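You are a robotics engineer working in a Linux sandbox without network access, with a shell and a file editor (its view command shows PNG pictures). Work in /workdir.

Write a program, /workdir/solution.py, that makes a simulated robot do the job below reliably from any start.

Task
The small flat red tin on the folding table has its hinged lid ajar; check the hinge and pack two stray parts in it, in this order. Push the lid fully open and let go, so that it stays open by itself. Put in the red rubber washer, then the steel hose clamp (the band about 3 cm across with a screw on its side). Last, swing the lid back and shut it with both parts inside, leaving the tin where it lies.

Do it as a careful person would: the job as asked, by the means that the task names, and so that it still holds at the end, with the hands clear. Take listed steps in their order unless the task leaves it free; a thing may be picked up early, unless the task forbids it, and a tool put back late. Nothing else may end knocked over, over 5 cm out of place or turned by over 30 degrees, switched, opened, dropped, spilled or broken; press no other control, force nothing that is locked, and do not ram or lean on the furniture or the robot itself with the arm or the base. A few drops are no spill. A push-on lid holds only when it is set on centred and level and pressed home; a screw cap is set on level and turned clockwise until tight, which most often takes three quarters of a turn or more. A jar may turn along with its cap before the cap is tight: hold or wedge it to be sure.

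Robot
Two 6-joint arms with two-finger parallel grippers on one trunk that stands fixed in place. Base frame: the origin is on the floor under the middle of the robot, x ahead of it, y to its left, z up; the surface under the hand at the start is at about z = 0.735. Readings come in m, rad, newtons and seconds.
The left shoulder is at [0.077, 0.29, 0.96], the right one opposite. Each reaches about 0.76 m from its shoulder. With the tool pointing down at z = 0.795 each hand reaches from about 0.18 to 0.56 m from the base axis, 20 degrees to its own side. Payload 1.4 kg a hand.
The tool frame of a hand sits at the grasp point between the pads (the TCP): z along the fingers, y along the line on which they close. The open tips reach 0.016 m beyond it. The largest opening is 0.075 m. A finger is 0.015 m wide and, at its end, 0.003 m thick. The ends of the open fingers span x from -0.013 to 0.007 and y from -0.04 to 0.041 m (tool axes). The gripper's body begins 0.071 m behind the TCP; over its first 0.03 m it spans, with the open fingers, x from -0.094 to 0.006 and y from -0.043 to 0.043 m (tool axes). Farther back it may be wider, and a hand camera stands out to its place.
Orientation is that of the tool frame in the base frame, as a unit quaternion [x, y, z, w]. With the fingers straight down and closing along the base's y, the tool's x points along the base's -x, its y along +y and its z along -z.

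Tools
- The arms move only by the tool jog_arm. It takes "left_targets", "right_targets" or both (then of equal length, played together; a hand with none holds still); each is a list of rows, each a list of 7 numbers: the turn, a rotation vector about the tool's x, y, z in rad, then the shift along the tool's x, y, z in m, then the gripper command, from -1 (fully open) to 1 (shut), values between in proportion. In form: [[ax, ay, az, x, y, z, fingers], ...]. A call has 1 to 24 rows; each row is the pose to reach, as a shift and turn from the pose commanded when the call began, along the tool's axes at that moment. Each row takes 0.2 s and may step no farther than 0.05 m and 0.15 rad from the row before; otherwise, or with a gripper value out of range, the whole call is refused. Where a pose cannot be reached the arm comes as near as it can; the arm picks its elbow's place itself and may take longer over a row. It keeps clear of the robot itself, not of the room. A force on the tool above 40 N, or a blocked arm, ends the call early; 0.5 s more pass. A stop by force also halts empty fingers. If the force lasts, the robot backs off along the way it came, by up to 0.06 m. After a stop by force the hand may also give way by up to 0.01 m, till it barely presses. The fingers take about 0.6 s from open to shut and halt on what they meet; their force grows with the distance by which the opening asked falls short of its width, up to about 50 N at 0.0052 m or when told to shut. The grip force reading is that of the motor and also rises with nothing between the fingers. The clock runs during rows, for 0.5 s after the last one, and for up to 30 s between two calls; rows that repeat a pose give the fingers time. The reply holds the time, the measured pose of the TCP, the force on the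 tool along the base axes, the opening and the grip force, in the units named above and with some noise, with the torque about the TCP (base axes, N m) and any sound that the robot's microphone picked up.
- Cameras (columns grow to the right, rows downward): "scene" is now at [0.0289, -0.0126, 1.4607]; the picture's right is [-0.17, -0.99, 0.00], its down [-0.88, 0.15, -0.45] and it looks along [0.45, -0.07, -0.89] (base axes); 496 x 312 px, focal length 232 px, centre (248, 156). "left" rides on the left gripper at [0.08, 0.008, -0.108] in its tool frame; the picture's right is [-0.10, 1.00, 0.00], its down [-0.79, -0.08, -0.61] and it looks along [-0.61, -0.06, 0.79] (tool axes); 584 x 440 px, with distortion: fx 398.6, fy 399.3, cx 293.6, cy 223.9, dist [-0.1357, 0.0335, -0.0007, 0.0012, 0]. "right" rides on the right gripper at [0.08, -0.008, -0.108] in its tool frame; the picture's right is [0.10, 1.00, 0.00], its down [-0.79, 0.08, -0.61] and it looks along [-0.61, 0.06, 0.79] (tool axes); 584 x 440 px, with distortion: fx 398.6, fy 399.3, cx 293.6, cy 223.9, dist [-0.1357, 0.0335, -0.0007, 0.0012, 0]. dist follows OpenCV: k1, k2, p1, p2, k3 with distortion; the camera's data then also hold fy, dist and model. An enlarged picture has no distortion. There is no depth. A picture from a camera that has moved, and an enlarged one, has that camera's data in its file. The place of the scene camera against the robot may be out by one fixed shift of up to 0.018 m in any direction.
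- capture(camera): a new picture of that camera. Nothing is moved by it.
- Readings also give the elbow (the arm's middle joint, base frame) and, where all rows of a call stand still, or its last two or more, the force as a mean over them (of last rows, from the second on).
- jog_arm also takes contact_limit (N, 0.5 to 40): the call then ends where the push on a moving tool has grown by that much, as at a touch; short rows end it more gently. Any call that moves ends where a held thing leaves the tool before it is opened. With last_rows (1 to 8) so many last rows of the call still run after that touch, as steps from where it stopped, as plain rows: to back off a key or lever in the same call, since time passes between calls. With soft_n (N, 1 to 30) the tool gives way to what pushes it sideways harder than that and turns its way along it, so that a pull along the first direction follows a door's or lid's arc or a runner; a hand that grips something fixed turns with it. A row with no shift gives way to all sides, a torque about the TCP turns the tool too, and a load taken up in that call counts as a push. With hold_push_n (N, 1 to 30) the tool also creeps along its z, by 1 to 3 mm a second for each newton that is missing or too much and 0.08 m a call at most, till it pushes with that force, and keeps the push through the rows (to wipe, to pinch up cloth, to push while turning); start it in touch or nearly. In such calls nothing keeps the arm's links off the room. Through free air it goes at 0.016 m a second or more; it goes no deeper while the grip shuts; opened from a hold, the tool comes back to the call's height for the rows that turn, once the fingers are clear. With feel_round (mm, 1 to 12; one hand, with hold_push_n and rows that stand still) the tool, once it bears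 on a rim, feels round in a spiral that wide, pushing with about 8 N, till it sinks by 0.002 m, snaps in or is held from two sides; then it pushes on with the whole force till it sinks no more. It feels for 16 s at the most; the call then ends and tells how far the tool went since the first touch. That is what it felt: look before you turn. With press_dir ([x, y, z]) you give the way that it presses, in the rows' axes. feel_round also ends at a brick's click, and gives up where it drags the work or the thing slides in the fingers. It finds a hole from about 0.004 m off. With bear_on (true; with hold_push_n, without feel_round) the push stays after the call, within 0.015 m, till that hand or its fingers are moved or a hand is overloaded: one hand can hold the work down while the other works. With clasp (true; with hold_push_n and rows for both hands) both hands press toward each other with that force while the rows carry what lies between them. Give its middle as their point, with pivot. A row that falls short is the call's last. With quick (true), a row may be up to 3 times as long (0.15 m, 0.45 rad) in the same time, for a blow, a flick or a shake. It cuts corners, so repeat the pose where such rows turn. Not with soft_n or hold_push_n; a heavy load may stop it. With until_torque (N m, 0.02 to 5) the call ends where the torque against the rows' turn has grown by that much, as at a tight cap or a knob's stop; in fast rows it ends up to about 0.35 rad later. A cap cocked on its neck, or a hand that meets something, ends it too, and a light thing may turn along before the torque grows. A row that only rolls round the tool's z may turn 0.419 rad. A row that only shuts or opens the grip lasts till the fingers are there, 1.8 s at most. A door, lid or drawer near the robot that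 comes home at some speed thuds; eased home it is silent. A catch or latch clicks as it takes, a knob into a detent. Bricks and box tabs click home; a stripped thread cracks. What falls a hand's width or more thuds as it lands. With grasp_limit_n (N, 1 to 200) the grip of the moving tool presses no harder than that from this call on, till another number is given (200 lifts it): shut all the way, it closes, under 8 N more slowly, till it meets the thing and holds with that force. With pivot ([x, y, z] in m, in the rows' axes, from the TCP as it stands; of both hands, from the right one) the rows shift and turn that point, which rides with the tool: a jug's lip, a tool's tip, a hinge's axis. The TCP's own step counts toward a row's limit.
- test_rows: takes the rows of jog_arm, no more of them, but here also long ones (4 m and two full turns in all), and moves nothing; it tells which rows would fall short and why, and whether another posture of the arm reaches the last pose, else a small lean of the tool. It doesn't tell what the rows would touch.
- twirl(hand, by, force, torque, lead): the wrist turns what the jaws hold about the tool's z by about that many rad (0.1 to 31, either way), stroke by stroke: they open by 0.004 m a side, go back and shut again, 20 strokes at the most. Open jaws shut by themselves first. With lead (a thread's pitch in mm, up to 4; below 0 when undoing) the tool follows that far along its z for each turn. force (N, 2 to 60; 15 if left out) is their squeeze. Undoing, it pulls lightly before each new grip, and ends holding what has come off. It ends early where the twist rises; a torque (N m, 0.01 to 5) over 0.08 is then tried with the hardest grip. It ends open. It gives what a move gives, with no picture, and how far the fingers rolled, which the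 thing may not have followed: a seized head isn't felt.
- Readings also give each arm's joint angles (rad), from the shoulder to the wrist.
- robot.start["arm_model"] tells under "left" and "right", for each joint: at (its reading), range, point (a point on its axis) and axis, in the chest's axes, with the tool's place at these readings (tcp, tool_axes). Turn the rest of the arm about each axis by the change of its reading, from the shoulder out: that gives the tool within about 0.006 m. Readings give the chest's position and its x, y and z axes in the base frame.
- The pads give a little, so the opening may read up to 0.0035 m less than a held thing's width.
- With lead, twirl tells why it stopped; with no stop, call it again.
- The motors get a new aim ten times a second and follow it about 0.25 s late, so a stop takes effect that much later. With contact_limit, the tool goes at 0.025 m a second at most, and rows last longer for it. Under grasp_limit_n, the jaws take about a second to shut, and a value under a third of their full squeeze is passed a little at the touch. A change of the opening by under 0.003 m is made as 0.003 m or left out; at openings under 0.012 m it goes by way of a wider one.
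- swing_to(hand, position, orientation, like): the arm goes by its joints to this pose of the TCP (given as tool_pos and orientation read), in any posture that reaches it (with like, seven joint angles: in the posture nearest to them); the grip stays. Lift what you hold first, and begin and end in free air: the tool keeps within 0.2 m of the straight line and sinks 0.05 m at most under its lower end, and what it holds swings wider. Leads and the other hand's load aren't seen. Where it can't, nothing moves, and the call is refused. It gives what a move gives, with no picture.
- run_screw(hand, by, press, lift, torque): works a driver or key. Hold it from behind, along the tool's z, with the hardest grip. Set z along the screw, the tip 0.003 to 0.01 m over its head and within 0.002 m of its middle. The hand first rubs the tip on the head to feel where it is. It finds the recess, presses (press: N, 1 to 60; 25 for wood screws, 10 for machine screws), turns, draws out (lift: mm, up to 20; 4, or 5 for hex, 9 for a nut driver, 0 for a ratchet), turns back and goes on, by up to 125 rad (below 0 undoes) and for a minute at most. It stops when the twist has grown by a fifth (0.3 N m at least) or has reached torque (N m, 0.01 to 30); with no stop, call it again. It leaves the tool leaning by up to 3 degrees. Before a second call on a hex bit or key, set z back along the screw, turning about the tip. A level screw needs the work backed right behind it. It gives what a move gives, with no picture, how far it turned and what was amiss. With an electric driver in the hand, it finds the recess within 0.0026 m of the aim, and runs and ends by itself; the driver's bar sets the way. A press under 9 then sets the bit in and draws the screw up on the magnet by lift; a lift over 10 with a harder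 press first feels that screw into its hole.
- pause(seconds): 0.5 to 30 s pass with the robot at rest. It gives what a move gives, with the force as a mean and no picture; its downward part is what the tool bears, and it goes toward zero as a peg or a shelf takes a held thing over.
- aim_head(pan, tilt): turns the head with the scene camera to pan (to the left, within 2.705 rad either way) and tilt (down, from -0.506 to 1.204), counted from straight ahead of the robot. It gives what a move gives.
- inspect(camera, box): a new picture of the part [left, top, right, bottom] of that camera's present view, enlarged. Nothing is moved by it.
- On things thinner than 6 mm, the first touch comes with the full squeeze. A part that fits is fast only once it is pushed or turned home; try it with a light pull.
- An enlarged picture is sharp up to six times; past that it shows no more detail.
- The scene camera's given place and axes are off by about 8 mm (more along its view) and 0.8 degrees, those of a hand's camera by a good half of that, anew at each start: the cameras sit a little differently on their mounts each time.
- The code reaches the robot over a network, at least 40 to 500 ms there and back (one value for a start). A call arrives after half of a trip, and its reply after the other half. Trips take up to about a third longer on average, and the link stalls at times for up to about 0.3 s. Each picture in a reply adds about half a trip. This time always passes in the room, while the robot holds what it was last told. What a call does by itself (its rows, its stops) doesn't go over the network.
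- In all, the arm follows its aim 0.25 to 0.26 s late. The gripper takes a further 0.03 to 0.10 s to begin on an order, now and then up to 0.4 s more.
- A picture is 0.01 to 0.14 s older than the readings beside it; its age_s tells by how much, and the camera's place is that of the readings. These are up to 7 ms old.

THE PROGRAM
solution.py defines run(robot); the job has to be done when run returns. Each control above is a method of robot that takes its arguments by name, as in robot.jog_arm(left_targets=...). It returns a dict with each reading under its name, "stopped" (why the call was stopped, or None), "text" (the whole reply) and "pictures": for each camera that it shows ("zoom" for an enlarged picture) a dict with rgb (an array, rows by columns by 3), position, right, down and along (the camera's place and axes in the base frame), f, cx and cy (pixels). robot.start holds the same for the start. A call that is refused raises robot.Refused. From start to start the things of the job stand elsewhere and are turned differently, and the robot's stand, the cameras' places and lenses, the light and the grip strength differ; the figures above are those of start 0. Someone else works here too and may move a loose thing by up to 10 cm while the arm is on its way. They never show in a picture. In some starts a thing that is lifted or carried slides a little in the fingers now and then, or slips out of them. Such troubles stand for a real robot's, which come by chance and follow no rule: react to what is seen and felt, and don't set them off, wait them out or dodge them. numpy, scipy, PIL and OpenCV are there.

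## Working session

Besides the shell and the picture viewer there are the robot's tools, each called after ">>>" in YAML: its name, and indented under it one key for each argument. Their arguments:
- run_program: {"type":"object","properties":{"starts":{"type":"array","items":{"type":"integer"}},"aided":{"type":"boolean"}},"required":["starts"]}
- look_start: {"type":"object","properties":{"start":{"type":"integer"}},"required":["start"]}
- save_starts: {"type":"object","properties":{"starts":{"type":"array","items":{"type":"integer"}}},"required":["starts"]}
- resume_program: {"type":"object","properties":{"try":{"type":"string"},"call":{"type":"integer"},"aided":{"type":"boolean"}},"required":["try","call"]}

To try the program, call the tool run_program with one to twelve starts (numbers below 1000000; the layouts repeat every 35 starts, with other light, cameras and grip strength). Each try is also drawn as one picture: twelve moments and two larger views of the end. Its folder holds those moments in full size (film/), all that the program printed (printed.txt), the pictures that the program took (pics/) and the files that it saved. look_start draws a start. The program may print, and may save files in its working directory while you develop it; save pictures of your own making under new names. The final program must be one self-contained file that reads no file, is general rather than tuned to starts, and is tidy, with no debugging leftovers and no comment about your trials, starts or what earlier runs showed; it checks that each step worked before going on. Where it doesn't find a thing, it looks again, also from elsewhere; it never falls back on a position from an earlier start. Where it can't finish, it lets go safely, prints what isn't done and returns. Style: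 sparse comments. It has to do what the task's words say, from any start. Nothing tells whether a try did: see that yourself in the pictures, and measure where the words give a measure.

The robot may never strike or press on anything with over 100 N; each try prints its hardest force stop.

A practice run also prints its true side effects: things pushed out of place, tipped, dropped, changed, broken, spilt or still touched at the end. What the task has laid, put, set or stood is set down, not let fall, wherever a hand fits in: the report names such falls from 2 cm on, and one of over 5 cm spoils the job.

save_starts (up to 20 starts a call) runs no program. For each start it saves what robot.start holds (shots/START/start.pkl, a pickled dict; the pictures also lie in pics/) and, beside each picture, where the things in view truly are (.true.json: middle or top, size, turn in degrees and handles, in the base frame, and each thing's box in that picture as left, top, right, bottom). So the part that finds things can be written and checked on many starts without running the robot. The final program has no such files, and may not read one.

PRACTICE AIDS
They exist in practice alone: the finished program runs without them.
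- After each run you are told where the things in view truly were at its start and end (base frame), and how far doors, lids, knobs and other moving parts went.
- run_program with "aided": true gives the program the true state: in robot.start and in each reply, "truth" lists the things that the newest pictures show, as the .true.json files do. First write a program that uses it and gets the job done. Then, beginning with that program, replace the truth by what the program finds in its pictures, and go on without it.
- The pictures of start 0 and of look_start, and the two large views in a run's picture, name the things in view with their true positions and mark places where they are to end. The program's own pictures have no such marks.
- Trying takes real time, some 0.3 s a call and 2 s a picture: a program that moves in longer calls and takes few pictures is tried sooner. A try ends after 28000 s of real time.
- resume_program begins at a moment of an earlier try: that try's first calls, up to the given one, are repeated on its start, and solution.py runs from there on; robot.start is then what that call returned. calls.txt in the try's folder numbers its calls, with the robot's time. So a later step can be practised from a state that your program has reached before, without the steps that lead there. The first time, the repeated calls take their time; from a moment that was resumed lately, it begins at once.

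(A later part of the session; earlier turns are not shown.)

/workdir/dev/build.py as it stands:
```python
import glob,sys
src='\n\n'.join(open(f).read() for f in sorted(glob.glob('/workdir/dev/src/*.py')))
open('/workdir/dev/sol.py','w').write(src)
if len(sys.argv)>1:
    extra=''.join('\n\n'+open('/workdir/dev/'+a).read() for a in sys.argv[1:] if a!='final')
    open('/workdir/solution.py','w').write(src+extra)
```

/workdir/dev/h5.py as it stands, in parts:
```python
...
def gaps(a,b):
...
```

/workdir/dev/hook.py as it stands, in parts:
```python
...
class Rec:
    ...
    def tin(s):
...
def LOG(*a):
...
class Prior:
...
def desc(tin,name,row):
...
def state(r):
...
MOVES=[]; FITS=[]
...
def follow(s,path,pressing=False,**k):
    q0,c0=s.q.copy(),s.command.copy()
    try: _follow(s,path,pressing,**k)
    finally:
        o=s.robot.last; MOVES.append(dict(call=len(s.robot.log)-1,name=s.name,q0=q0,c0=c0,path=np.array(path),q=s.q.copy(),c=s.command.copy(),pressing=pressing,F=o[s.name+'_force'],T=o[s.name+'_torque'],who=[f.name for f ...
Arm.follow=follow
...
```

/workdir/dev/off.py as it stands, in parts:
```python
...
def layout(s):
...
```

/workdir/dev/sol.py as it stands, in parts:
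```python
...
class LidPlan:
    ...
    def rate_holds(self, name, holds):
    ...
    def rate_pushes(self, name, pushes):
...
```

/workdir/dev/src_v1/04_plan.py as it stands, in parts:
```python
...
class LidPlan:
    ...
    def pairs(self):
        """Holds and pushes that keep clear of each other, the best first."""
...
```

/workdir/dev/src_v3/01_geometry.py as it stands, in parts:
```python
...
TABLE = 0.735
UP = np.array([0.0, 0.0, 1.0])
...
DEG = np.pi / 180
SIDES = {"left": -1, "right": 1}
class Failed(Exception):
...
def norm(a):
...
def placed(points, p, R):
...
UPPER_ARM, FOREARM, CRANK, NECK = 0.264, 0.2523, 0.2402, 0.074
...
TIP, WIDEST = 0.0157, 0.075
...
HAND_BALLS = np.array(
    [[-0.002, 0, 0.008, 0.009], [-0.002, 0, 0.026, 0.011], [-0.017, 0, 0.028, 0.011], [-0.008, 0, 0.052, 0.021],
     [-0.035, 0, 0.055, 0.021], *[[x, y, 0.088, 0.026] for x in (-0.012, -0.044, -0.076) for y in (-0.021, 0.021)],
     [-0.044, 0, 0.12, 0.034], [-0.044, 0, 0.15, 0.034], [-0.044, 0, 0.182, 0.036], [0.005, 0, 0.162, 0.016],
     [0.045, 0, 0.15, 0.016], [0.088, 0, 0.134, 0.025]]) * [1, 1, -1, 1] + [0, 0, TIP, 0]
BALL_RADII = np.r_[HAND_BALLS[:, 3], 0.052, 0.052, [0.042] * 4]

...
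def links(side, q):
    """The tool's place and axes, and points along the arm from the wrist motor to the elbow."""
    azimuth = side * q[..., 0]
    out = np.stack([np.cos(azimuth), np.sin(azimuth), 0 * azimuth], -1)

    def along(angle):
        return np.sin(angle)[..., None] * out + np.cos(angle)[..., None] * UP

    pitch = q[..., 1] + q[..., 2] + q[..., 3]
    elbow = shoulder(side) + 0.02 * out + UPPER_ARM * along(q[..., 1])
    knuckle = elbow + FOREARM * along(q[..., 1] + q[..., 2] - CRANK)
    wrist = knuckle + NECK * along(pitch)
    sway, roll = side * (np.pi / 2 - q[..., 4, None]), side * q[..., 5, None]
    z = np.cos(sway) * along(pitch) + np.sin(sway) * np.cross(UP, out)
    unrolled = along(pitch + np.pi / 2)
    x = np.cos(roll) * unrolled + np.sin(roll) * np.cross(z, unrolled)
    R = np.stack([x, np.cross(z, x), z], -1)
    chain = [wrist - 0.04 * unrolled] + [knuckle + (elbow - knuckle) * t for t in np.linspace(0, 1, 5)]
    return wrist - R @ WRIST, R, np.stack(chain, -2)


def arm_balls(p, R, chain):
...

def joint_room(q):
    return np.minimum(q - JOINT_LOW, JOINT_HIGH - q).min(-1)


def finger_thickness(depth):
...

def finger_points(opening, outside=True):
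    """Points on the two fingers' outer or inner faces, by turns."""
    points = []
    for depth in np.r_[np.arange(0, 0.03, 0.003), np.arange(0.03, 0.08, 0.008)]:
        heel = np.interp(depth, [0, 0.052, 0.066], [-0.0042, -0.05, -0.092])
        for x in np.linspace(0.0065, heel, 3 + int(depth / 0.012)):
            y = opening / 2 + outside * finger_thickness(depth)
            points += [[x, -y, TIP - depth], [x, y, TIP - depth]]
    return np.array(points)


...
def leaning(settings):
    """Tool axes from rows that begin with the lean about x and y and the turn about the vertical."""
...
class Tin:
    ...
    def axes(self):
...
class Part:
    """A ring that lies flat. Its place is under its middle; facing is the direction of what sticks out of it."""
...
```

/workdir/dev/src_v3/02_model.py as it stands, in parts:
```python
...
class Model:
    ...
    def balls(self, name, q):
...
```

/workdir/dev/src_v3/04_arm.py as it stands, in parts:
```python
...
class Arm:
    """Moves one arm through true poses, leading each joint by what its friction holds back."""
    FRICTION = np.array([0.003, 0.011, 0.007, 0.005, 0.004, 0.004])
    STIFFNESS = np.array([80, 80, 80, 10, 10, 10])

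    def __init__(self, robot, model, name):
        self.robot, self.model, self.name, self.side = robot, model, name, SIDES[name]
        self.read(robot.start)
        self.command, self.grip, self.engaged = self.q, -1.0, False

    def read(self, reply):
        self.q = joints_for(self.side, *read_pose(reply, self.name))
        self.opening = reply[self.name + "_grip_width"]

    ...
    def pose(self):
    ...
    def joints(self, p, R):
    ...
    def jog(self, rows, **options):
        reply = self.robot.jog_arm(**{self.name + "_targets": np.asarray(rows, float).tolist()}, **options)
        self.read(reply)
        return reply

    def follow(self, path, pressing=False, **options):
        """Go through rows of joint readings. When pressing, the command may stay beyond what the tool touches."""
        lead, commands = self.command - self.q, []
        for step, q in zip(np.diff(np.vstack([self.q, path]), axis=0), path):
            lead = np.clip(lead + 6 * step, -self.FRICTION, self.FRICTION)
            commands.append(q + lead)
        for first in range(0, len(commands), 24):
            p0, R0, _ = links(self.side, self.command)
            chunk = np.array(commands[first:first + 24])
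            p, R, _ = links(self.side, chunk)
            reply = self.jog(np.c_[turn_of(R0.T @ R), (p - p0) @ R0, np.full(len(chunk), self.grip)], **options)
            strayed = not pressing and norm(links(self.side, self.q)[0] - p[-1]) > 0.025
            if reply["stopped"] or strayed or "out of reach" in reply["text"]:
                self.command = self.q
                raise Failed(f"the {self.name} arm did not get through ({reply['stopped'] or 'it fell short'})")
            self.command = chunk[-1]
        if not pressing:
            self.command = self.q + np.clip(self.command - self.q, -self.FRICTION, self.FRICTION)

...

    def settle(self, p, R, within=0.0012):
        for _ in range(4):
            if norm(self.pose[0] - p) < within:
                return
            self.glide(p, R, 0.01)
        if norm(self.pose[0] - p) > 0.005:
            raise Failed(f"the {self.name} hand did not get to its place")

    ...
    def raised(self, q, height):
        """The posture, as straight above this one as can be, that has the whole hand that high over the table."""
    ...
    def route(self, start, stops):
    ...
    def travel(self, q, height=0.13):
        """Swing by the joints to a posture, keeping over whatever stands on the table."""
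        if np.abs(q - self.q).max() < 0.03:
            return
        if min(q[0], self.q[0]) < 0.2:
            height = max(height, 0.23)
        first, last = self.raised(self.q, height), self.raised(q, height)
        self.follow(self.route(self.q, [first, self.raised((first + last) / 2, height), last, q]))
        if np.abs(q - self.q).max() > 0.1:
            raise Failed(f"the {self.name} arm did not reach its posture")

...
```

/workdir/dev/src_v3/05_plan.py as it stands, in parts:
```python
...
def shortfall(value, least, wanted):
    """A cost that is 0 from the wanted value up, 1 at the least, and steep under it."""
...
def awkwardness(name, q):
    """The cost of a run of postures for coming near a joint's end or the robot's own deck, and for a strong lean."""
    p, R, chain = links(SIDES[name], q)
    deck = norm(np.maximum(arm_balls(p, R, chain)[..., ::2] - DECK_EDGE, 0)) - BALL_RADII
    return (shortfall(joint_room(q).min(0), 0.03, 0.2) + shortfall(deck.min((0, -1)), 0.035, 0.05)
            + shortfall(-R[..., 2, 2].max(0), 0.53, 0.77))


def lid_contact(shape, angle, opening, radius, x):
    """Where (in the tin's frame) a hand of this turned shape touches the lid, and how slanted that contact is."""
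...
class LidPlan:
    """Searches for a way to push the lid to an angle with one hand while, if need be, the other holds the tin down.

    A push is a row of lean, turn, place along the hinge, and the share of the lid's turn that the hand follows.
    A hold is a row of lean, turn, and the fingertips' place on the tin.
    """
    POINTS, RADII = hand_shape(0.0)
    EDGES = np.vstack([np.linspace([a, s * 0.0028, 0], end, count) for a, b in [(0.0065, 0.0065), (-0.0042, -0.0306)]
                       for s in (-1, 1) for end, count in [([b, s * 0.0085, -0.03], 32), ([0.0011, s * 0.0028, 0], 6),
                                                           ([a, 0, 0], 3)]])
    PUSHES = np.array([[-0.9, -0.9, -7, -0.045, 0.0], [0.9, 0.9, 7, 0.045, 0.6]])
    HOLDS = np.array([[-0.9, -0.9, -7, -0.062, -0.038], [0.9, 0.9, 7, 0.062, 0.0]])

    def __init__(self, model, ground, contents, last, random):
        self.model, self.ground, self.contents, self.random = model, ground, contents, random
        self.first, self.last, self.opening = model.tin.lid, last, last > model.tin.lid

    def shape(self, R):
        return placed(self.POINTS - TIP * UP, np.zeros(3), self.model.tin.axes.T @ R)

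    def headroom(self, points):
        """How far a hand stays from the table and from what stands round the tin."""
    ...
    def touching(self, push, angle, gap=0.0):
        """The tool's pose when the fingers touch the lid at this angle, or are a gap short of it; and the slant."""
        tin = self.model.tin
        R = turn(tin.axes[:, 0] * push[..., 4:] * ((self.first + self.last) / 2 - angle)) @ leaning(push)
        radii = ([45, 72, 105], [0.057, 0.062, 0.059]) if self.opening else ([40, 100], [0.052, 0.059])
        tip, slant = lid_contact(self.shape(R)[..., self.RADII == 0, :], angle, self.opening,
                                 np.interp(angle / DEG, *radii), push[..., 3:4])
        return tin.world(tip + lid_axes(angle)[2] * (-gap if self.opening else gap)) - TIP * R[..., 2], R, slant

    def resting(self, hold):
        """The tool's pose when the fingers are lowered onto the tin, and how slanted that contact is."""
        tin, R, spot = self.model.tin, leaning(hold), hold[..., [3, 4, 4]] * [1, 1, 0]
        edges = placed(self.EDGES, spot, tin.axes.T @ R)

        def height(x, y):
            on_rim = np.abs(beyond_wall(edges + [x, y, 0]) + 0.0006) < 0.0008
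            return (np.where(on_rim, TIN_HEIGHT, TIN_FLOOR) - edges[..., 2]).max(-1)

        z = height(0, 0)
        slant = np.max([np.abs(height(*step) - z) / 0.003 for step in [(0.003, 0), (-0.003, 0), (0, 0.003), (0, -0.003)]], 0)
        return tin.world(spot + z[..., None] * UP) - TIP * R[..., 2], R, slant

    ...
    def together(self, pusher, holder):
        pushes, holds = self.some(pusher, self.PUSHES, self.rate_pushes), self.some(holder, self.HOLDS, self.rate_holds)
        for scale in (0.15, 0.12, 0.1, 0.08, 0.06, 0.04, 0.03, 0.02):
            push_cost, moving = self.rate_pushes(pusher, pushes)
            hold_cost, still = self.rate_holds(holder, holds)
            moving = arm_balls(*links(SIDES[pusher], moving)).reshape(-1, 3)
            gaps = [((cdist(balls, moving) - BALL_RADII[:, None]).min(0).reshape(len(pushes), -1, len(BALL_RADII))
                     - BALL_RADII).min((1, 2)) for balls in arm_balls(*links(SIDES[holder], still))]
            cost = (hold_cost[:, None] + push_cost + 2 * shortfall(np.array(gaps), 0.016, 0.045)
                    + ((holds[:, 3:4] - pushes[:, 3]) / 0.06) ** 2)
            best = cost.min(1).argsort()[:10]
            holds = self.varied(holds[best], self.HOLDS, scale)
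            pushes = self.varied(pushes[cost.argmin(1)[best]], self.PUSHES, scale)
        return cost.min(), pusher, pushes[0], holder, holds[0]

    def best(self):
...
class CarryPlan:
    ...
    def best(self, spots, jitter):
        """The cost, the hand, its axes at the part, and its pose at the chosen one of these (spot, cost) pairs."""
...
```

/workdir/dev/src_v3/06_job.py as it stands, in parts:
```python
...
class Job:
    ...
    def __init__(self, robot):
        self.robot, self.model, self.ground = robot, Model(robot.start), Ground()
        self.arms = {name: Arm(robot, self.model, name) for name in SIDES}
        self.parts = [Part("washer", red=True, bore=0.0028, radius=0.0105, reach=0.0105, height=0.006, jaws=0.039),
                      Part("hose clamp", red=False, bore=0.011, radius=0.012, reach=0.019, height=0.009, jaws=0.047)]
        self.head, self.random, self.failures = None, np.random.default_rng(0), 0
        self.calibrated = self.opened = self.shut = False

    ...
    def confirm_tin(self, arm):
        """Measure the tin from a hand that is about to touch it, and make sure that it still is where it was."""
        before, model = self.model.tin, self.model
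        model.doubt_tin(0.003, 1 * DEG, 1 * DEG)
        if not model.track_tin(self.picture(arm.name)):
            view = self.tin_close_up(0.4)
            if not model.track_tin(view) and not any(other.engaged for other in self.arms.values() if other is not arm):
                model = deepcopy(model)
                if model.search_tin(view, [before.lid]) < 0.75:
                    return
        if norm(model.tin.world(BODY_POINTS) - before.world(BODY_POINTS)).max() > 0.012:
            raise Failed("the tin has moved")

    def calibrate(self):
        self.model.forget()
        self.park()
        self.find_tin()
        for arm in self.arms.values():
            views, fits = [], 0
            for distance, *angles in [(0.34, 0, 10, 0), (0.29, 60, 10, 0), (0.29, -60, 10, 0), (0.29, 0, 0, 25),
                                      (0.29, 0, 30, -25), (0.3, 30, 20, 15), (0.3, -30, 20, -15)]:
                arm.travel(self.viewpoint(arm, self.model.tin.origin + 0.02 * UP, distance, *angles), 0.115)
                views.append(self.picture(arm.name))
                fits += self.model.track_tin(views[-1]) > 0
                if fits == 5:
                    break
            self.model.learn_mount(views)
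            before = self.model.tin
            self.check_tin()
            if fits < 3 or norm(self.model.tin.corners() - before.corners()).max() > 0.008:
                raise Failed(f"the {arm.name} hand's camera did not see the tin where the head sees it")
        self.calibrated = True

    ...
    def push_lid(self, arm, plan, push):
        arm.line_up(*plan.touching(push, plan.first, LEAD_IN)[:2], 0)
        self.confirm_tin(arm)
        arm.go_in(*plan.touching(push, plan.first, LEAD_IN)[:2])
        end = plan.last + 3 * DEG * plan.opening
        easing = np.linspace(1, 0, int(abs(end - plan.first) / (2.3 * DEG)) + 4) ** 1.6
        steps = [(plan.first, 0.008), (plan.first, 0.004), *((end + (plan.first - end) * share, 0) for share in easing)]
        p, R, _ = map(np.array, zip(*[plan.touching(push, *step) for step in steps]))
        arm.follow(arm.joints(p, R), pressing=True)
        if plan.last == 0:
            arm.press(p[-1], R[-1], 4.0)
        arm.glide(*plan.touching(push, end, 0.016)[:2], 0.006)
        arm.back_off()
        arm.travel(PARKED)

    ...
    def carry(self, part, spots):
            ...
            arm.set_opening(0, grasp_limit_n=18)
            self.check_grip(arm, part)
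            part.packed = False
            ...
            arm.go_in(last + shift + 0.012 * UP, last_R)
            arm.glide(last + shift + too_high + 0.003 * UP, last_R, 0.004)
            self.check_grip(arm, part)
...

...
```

```bash
cd /workdir/dev; cat > ed.py <<'E'
def sub(f,*pairs):
    p='/workdir/dev/src/'+f; s=open(p).read()
    for old,new in zip(pairs[::2],pairs[1::2]):
        assert s.count(old)==1,(s.count(old),old); s=s.replace(old,new)
    open(p,'w').write(s)
E
python - <<'E'
from ed import sub
sub('01_geometry.py',
'BALL_RADII = np.r_[HAND_BALLS[:, 3], 0.052, 0.052, [0.042] * 4]','BALL_RADII = np.r_[HAND_BALLS[:, 3], 0.052, 0.052, 0.042, 0.042, 0.05, 0.055, 0.065]',
'''    chain = [wrist - 0.04 * unrolled] + [knuckle + (elbow - knuckle) * t for t in np.linspace(0, 1, 5)]
''','''    corner = elbow + FOREARM * np.sin(CRANK) * along(q[..., 1] + q[..., 2] - np.pi / 2)
    chain = [wrist - 0.04 * unrolled, *np.linspace(knuckle, corner, 5), elbow]
''',
'''def joint_room(q):''','''def arm_gaps(some, others):
    """The least gap between each set of one arm's balls and each run of such sets of the other arm."""
    flat, shape = others.reshape(-1, 3), others.shape[:-1]
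    return np.array([((cdist(balls, flat) - BALL_RADII[:, None]).min(0).reshape(shape) - BALL_RADII).min((-2, -1)) for balls in some])


def joint_room(q):''')
sub('04_arm.py',
'''        self.command, self.grip, self.engaged = self.q, -1.0, False
''','''        self.command, self.grip, self.engaged, self.other = self.q, -1.0, False, None
''',
'''        self.read(reply)
        return reply
''','''        self.read(reply)
        self.other.read(reply)
        return reply
''',
'''            commands.append(q + lead)
''','''            commands.append(q + lead)
        if np.abs(commands[0] - self.command).max() > 0.06:
            commands.insert(0, (commands[0] + self.command) / 2)
''',
'''> 0.005:
            raise Failed(f"the {self.name} hand did not get''','''> 0.008:
            raise Failed(f"the {self.name} hand did not get''',
'within=0.0012','within=0.0015',
'''        """Swing by the joints to a posture, keeping over whatever stands on the table."""
        if np.abs(q - self.q).max() < 0.03:
            return
        if min(q[0], self.q[0]) < 0.2:
            height = max(height, 0.23)
        first, last = self.raised(self.q, height), self.raised(q, height)
        self.follow(self.route(self.q, [first, self.raised((first + last) / 2, height), last, q]))
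''','''        """Swing by the joints to a posture, keeping over whatever stands on the table and away from the other arm."""
        if np.abs(q - self.q).max() < 0.03:
            return
        high = height if min(q[0], self.q[0]) > self.OUTWARD else 0.23

        def way_up(end, aside):
            turned = np.r_[max(end[0] - aside, min(end[0], self.OUTWARD)), end[1:]]
            return [self.raised(end, height if turned[0] < end[0] else high), self.raised(turned, high)]

        options = []
        for aside in (0, 0.25, 0.5):
            up, down = way_up(self.q, aside), way_up(q, aside)[::-1]
            path = self.route(self.q, [*up, self.raised((up[-1] + down[0]) / 2, high), *down, q])
            gap = arm_gaps([self.model.balls(self.other.name, self.other.q)], self.model.balls(self.name, path))[0]
            options.append((min(gap, 0.08) - 0.01 * aside, path))
            if gap > 0.08:
                break
        self.follow(max(options, key=lambda option: option[0])[1])
''',
'''    STIFFNESS = np.array([80, 80, 80, 10, 10, 10])
''','''    STIFFNESS = np.array([80, 80, 80, 10, 10, 10])
    OUTWARD = 0.2
''')
sub('06_job.py',
'''        self.parts = [Part("washer"''','''        self.arms["left"].other, self.arms["right"].other = self.arms["right"], self.arms["left"]
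        self.parts = [Part("washer"''',
'''        arm.follow(arm.joints(p, R), pressing=True)
''','''        held = arm.other.pose[0]
        for rows in np.split(arm.joints(p, R), [8, 14] if arm.other.engaged else []):
            arm.follow(rows, pressing=True)
            if norm(arm.other.pose[0] - held) > 0.006:
                raise Failed("the other hand lost its hold on the tin")
''',
'too_high + 0.003 * UP','too_high + 0.004 * UP',
'not any(other.engaged for other in self.arms.values() if other is not arm):','not arm.other.engaged:')
sub('05_plan.py',
'''    """The cost of a run of postures for coming near a joint's end or the robot's own deck, and for a strong lean."""''',
'''    """The cost of a run of postures for coming near a joint's end or the robot's own deck, for stretching and for leaning."""''',
'''            + shortfall(-R[..., 2, 2].max(0), 0.53, 0.77))''','''            + shortfall(q[..., 2].min(0), 0.5, 1.0) + shortfall(-R[..., 2, 2].max(0), 0.53, 0.77))''',
'''    PUSHES = np.array(''','''    CORNERS = finger_points(0.0, depths=np.arange(0, 0.08, 0.0015), spacing=1.0)
    PUSHES = np.array(''',
'''    def shape(self, R):
        return placed(self.POINTS - TIP * UP, np.zeros(3), self.model.tin.axes.T @ R)

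''','',
'''        tip, slant = lid_contact(self.shape(R)[..., self.RADII == 0, :], angle, self.opening,
                                 np.interp(angle / DEG, *radii), push[..., 3:4])
''','''        shape = placed(np.vstack([self.POINTS[self.RADII == 0], self.CORNERS]) - TIP * UP, np.zeros(3), tin.axes.T @ R)
        tip, slant = lid_contact(shape, angle, self.opening, np.interp(angle / DEG, *radii), push[..., 3:4])
''',
'''        slant = np.max([np.abs(height(*step) - z) / 0.003 for step in [(0.003, 0), (-0.003, 0), (0, 0.003), (0, -0.003)]], 0)
''','''        steps = np.array([(0.003, 0), (-0.003, 0), (0, 0.003), (0, -0.003), (0, -0.006 if self.opening else 0.006)])
        slant = np.max([np.abs(height(*step) - z) / norm(step) for step in steps], 0)
''',
'''            moving = arm_balls(*links(SIDES[pusher], moving)).reshape(-1, 3)
            gaps = [((cdist(balls, moving) - BALL_RADII[:, None]).min(0).reshape(len(pushes), -1, len(BALL_RADII))
                     - BALL_RADII).min((1, 2)) for balls in arm_balls(*links(SIDES[holder], still))]
            cost = (hold_cost[:, None] + push_cost + 2 * shortfall(np.array(gaps), 0.016, 0.045)
''','''            # The robot keeps its arms apart by their readings, which are off from where they truly are.
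            as_read = arm_gaps(arm_balls(*links(SIDES[holder], still)), arm_balls(*links(SIDES[pusher], moving)))
            gaps = np.minimum(as_read, arm_gaps(self.model.balls(holder, still), self.model.balls(pusher, moving)))
            cost = (hold_cost[:, None] + push_cost + 2 * shortfall(gaps, 0.014, 0.042)
''')
sub('01_geometry.py',
'''def finger_points(opening, outside=True):''','''def finger_points(opening, outside=True, depths=np.r_[0:0.03:0.003, 0.03:0.08:0.008], spacing=0.012):''',
'''    for depth in np.r_[np.arange(0, 0.03, 0.003), np.arange(0.03, 0.08, 0.008)]:''','''    for depth in depths:''',
'3 + int(depth / 0.012)','2 + round(depth / spacing + 0.5 * (spacing < 1))')
E
python build.py hook.py; G=0.045 python h5.py 024_start36;  python h5.py $(cd ../runs; ls -d 02[34]_* | grep -v start36)
```

```text
start36 48 l line_up 23 read -4 at 19 (17, 23) true -14 at 18 (17, 23) (array([66., 50., 35., 21., 14.]), array([59., 39., 19.,  8.,  1.]))
start36 49 l retreat 14 read 43 at 1 (17, 21) true 32 at 1 (17, 21) 
start36 70 l line_up 23 read 1 at 19 (17, 23) true -8 at 18 (17, 23) (array([65., 51., 36., 25., 18.]), array([57., 40., 21., 10.,  5.]))
start36 71 l retreat 14 read 44 at 1 (17, 21) true 32 at 1 (17, 21) 
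start36 91 l line_up 24 read 26 at 19 (10, 23) true 14 at 21 (17, 23) 
start36 93 l go_in 5 read 37 at 5 (0, 0) true 17 at 5 (0, 0) 
start36 99 l swing_lid 44 read 38 at 1 (0, 0) true 19 at 1 (0, 0) 
start36 127 l line_up 28 read 17 at 24 (17, 23) true 5 at 24 (17, 23) 
start36 128 l retreat 24 read 29 at 1 (17, 23) true 14 at 1 (17, 23) 
start36 151 l line_up 28 read 21 at 24 (17, 23) true 8 at 24 (17, 23) 
start36 153 l go_in 6 read 40 at 6 (10, 16) true 28 at 6 (0, 0) 
start36 159 l swing_lid 46 read 40 at 4 (10, 16) true 28 at 1 (0, 0) 
start36 255 l swing_lid 38 read 43 at 38 (0, 6) true 42 at 38 (0, 6) 
start13 51 r go_in 6 read 36 at 6 (5, 6) true 30 at 6 (0, 0) 
start13 57 r swing_lid 44 read 13 at 44 (23, 19) true 18 at 44 (23, 19) 
start13 58 r push_lid 2 read 19 at 1 (23, 19) true 24 at 1 (23, 19) 
start13 59 r back_off 5 read 26 at 1 (23, 19) true 30 at 1 (23, 19) 
start35 81 r swing_lid 44 read 30 at 22 (16, 17) true 31 at 24 (16, 17) 
start38 80 r swing_lid 44 read 12 at 44 (23, 18) true 18 at 44 (23, 18) 
start38 81 r push_lid 2 read 17 at 1 (23, 18) true 23 at 1 (23, 18) 
start38 82 r back_off 6 read 21 at 1 (23, 18) true 27 at 1 (23, 18) 
```

```bash
cd /workdir/dev; python - <<'E'
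from ed import sub
sub('01_geometry.py',
'0.055, 0.065]','0.052, 0.058]',
'''def finger_points(opening, outside=True, depths=np.r_[0:0.03:0.003, 0.03:0.08:0.008], spacing=0.012):''','''def finger_heel(depth):
    return np.interp(depth, [0, 0.052, 0.066], [-0.0042, -0.05, -0.092])


def finger_edges(length, step):
    """Points along the four long edges of the shut fingers, counted from their tips."""
    return np.array([[x, s * finger_thickness(depth), -depth] for depth in np.arange(0, length, step)
                     for x in (0.0065, finger_heel(depth)) for s in (-1, 1)])


def finger_points(opening, outside=True):''',
'''    for depth in depths:
        heel = np.interp(depth, [0, 0.052, 0.066], [-0.0042, -0.05, -0.092])
        for x in np.linspace(0.0065, heel, 2 + round(depth / spacing + 0.5 * (spacing < 1))):''','''    for depth in np.r_[0:0.03:0.003, 0.03:0.08:0.008]:
        for x in np.linspace(0.0065, finger_heel(depth), 3 + int(depth / 0.012)):''')
s=open('src/05_plan.py').read()
a=s.index('    EDGES = np.vstack(['); b=s.index('    PUSHES = ')
s=s[:a]+'''    PUSHING = np.vstack([POINTS[RADII == 0] - TIP * UP, finger_edges(0.07, 0.0015)])
    RESTING = np.vstack([finger_edges(0.03, 0.001), list(product(np.linspace(-0.0042, 0.0065, 11), [-0.0028, 0, 0.0028], [0]))])
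'''+s[b:]
open('src/05_plan.py','w').write(s)
sub('05_plan.py',
'''        shape = placed(np.vstack([self.POINTS[self.RADII == 0], self.CORNERS]) - TIP * UP, np.zeros(3), tin.axes.T @ R)
''','''        shape = placed(self.PUSHING, np.zeros(3), tin.axes.T @ R)
''','placed(self.EDGES, spot','placed(self.RESTING, spot')
E
python build.py hook.py; cat > t10.py <<'E'
from off import *
for s in map(int,sys.argv[1:]):
    st,m,T=layout(s); o='%2d yaw%4.0f'%(s,m.tin.yaw/DEG); t=time.time()
    for first,last in [(44,130),(130,55)]:
        m.state[45]=first*DEG; P=LidPlan(m,Prior(m.tin),[],last*DEG,np.random.default_rng(0)); c,pn,pu,hn,h=P.best()
        p,R,sl=P.touching(pu,first*DEG); hp,hR,hs=P.resting(h)
        o+=' | c%.1f P %s s%.1f'%(c,desc(m.tin,pn,pu),sl)+(' z%.0f'%((p+TIP*R[:,2]-TABLE)[2]*1e3) if first<90 else '')+' H %s z%.0f s%.1f'%(desc(m.tin,hn,h),(hp+TIP*hR[:,2]-TABLE)[2]*1e3,hs)
    print(o.replace('lean','').replace('  ',' '),flush=True)
E
export OMP_NUM_THREADS=1; time (python t10.py $(seq 0 16) > o1.txt & python t10.py $(seq 17 34) > o2.txt; wait); cat o1.txt o2.txt | cut -d'|' -f1,2;  cat o1.txt o2.txt | cut -d'|' -f3 | cut -c1-6 | tr '\n' ' '
```

```text
 0 yaw -4 | c3.6 P r [-17  0] 47@ -83 x@-176 s0.2 z51 H l [-60 -15] 54@ 142 x@ 49 z20 s0.1 
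 1 yaw  6 | c4.0 P r [21 0] 42@-129 x@ 163 s0.4 z48 H l [ 62 -13] 51@ 60 x@ 153 z20 s0.1 
 2 yaw -5 | c2.7 P r [-8 70] 31@ -60 x@-176 s0.5 z47 H l [-59 -31] 42@ 145 x@ 60 z20 s0.1 
 3 yaw -5 | c6.3 P r [23 0] 37@ -56 x@-170 s0.5 z47 H l [-62 -21] 16@ 176 x@ 56 z18 s0.3 
 4 yaw-135 | c2.0 P r [ -8 313] 27@ -9 x@ 82 s0.5 z43 H l [-51 -32] 40@-162 x@ -70 z20 s0.0 
 5 yaw -5 | c2.7 P r [-8 70] 31@ -60 x@-176 s0.5 z47 H l [-59 -31] 42@ 145 x@ 60 z20 s0.1 
 6 yaw  9 | c4.0 P r [-5 0] 29@ -61 x@ 180 s0.5 z45 H l [-60 -12] 42@ 144 x@ 72 z19 s0.4 
 7 yaw-119 | c2.0 P r [-10 185] 34@ -34 x@ 25 s0.5 z45 H l [-53 -32] 41@-170 x@ -78 z20 s0.0 
 8 yaw  5 | c3.6 P r [-10  0] 43@ -74 x@-173 s0.3 z50 H l [-60 -12] 43@ 142 x@ 40 z20 s0.3 
 9 yaw -19 | c2.3 P r [-12  0] 34@ -65 x@-174 s0.5 z47 H l [-54 -32] 47@ 159 x@ 66 z20 s0.1 
10 yaw-142 | c2.1 P r [ -8 246] 27@ -20 x@ 55 s0.6 z42 H l [-53 -31] 40@-165 x@ -75 z20 s0.0 
11 yaw -46 | c3.0 P r [-14 88] 41@ -39 x@ 10 s0.5 z47 H l [-55 -10] 41@ 169 x@ -77 z21 s0.4 
12 yaw -5 | c2.7 P r [-8 70] 31@ -60 x@-176 s0.5 z47 H l [-59 -31] 42@ 145 x@ 60 z20 s0.1 
13 yaw 14 | c4.7 P r [17 40] 43@-157 x@ 119 s0.7 z42 H l [ 59 -27] 45@ 48 x@ 98 z21 s0.2 
14 yaw-161 | c2.0 P l [5 0] 40@-130 x@ 20 s0.4 z46 H r [ 48 -35] 37@ -12 x@ 74 z20 s0.0 
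15 yaw -5 | c2.9 P r [-8 0] 35@ -60 x@-174 s0.5 z47 H l [-59 -31] 40@ 142 x@ 46 z20 s0.1 
16 yaw -16 | c2.3 P r [-10 17] 34@ -67 x@-175 s0.4 z48 H l [-53 -33] 46@ 158 x@ 65 z20 s0.1 
17 yaw 10 | c3.8 P r [-11  0] 44@ -83 x@-174 s0.3 z49 H l [-62 -14] 47@ 131 x@ 29 z19 s0.2 
18 yaw -69 | c1.8 P r [-9 20] 43@ -45 x@ 13 s0.4 z48 H l [-51 -31] 43@-163 x@ -73 z20 s0.0 
19 yaw 174 | c2.2 P l [-9 18] 39@-109 x@ 23 s0.3 z47 H r [ 32 -34] 39@ -6 x@ 90 z20 s0.1 
20 yaw 177 | c2.1 P l [-10 24] 40@-113 x@ 24 s0.3 z47 H r [ 31 -34] 39@ -9 x@ 85 z20 s0.1 
21 yaw-178 | c2.0 P l [5 0] 39@-124 x@ 20 s0.4 z46 H r [ 47 -34] 33@ -6 x@ 89 z20 s0.1 
22 yaw 170 | c2.2 P l [ 4 13] 40@-105 x@ 25 s0.3 z47 H r [ 49 -34] 41@ -1 x@ 93 z20 s0.1 
23 yaw-158 | c2.0 P l [3 0] 40@-127 x@ 26 s0.4 z46 H r [ 46 -34] 34@ -6 x@ 92 z20 s0.1 
24 yaw -5 | c6.2 P l [-35 88] 31@ 169 x@ 65 s0.4 z39 H r [ 57 -18] 30@ -57 x@-155 z20 s0.1 
25 yaw 158 | c2.2 P l [10 0] 40@-104 x@ 73 s0.2 z48 H r [ 55 -31] 40@  7 x@ 100 z20 s0.1 
26 yaw -5 | c6.2 P r [22 0] 40@ -58 x@-170 s0.4 z48 H l [-62 -21] 16@ 176 x@ 55 z18 s0.3 
27 yaw -31 | c2.7 P r [-15 37] 17@ -55 x@ 143 s0.7 z41 H l [-54 -35] 36@-179 x@ 86 z20 s0.1 
28 yaw -90 | c1.9 P r [ -7 172] 38@ -39 x@  9 s0.4 z48 H l [-51 -32] 44@-167 x@ -74 z20 s0.1 
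29 yaw  5 | c4.5 P r [ 3 14] 37@ -66 x@-177 s0.4 z48 H l [-59 -15] 46@ 148 x@ 98 z22 s0.4 
30 yaw 59 | c2.2 P r [ 12 290] 21@-171 x@ 94 s0.5 z42 H l [ 57 -34] 43@ 25 x@ 113 z20 s0.1 
31 yaw 138 | c2.6 P l [11 23] 12@-100 x@ 94 s0.7 z41 H r [ 55 -31] 49@ 26 x@ 118 z20 s0.1 
32 yaw-176 | c2.2 P l [6 0] 40@-111 x@ 29 s0.3 z47 H r [ 49 -33] 42@ -6 x@ 79 z20 s0.1 
33 yaw -5 | c2.9 P r [-8 0] 35@ -60 x@-174 s0.5 z47 H l [-59 -31] 40@ 142 x@ 46 z20 s0.1 
34 yaw-156 | c1.9 P l [7 0] 39@-129 x@ 19 s0.4 z46 H r [ 50 -33] 41@ -5 x@ 81 z20 s0.1 
 c1.4   c1.6   c1.4   c1.9   c0.2   c1.4   c1.4   c0.1   c1.6   c0.5   c0.4   c0.1   c1.4   c0.9   c0.7   c1.4   c0.5   c1.5   c0.4   c0.7   c0.7   c0.7   c0.7   c0.7   c1.9   c0.7   c1.9   c0.1   c0.4   c1.8   c0.3   c0.2   c0.7   c1.4   c0.7  
real	8m40.460s
user	15m41.837s
sys	0m46.357s
```

```bash
cd /workdir/dev; cat > t11.py <<'E'
from off import *
import sol, inspect as I
_sf=sol.shortfall
def explain(P,pn,pu,hn,h):
    out=[]
    def sf(v,a,b):
        r=_sf(v,a,b)
        if np.max(r)>0.08: out.append('%s(%.3f/%g)=%.1f'%(I.stack()[1].function[-5:],np.ravel(v)[0],b,np.max(r)))
        return r
    sol.shortfall=sf
    pc,mv=P.rate_pushes(pn,pu[None]); out.append('push %.1f'%pc[0]); hc,stl=P.rate_holds(hn,h[None]); out.append('hold %.1f'%hc[0])
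    sol.shortfall=_sf
    a,b=P.model.balls(hn,stl)[0],P.model.balls(pn,mv)[0]; d=norm(b[:,:,None]-a)-BALL_RADII[:,None]-BALL_RADII
    out.append('gap %.0f %s'%(d.min()*1e3,tuple(map(int,np.unravel_index(d.argmin(),d.shape)))))
    return ' '.join(out)
if __name__=='__main__':
  for s in map(int,sys.argv[1:]):
    st,m,T=layout(s); m.state[45]=44*DEG; P=LidPlan(m,Prior(m.tin),[],130*DEG,np.random.default_rng(0)); t=time.time(); c,pn,pu,hn,h=P.best()
    print(s,'c%.1f'%c,desc(m.tin,pn,pu),'H',desc(m.tin,hn,h),explain(P,pn,pu,hn,h),'%.0fs'%(time.time()-t),flush=True)
E
export OMP_NUM_THREADS=1; python t11.py 3 24 13 0 > o1.txt & python t11.py 29 1 6 17 > o2.txt; wait; cat o1.txt o2.txt
```

```text
3 c6.3 r [23  0] lean37@ -56 x@-170 H l [-62 -21] lean16@ 176 x@  56 ushes(0.005/0.015)=0.5 push 0.9 holds(-0.315/0)=0.2 holds(0.005/0.012)=0.9 holds(0.003/0.012)=0.5 dness(0.043/0.05)=0.2 hold 2.9 gap 28 (1, 16, 17) 15s
24 c6.2 l [-35  88] lean31@ 169 x@  65 H r [ 57 -18] lean30@ -57 x@-155 ushes(0.000/0.015)=1.0 push 1.5 holds(0.007/0.012)=0.3 holds(0.000/0.012)=0.9 hold 2.3 gap 46 (4, 17, 23) 15s
13 c4.7 r [17 40] lean43@-157 x@ 119 H l [ 59 -27] lean45@  48 x@  98 ushes(0.002/0.015)=0.8 push 1.3 holds(-0.231/0)=0.1 holds(0.005/0.012)=0.8 dness(0.144/0.2)=0.1 dness(0.644/1)=0.5 hold 2.7 gap 34 (0, 0, 0) 13s
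0 c3.6 r [-17   0] lean47@ -83 x@-176 H l [-60 -15] lean54@ 142 x@  49 dness(0.853/1)=0.1 dness(0.679/0.77)=0.1 ushes(0.009/0.015)=0.2 push 0.8 holds(0.010/0.012)=0.1 holds(0.005/0.012)=0.4 dness(0.588/0.77)=0.6 hold 2.1 gap 33 (3, 16, 17) 15s
29 c4.5 r [ 3 14] lean37@ -66 x@-177 H l [-59 -15] lean46@ 148 x@  98 ushes(0.007/0.015)=0.3 push 0.7 holds(-0.428/0)=0.3 holds(0.008/0.012)=0.3 holds(0.007/0.012)=0.2 dness(0.695/0.77)=0.1 hold 2.1 gap 27 (3, 16, 17) 15s
1 c4.0 r [21  0] lean42@-129 x@ 163 H l [ 62 -13] lean51@  60 x@ 153 push 0.4 holds(0.004/0.012)=1.0 holds(0.004/0.012)=0.5 dness(0.631/0.77)=0.3 hold 2.8 gap 30 (3, 0, 16) 15s
6 c4.0 r [-5  0] lean29@ -61 x@ 180 H l [-60 -12] lean42@ 144 x@  72 dness(0.147/0.2)=0.1 ushes(0.010/0.015)=0.1 push 0.5 holds(-0.390/0)=0.3 holds(0.006/0.012)=0.6 holds(0.005/0.012)=0.3 hold 2.4 gap 33 (2, 16, 17) 14s
17 c3.8 r [-11   0] lean44@ -83 x@-174 H l [-62 -14] lean47@ 131 x@  29 ushes(0.010/0.015)=0.1 push 0.6 holds(-0.237/0)=0.1 holds(0.008/0.012)=0.3 holds(0.002/0.012)=0.6 dness(0.679/0.77)=0.1 hold 2.2 gap 34 (3, 16, 17) 15s
```

```bash
cd /workdir/dev; sed -i 's/(0, -0.006 if self.opening else 0.006)/(0, -0.005 if self.opening else 0.005)/' src/05_plan.py; python - <<'E'
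s=open('hook.py').read()
s=s.replace("""    q0,c0=s.q.copy(),s.command.copy()
""","""    q0,c0=s.q.copy(),s.command.copy(); h0=s.other.pose[0]
""").replace("""        o=s.robot.last; MOVES""","""        if s.other.engaged and norm(s.other.pose[0]-h0)>0.0012: LOG('  >> holder moved',np.round((s.other.pose[0]-h0)@s.model.tin.axes*1e3,1),'call',len(s.robot.log)-1)
        o=s.robot.last; MOVES""")
open('hook.py','w').write(s)
E
python build.py hook.py
```

```text
(no output)
```

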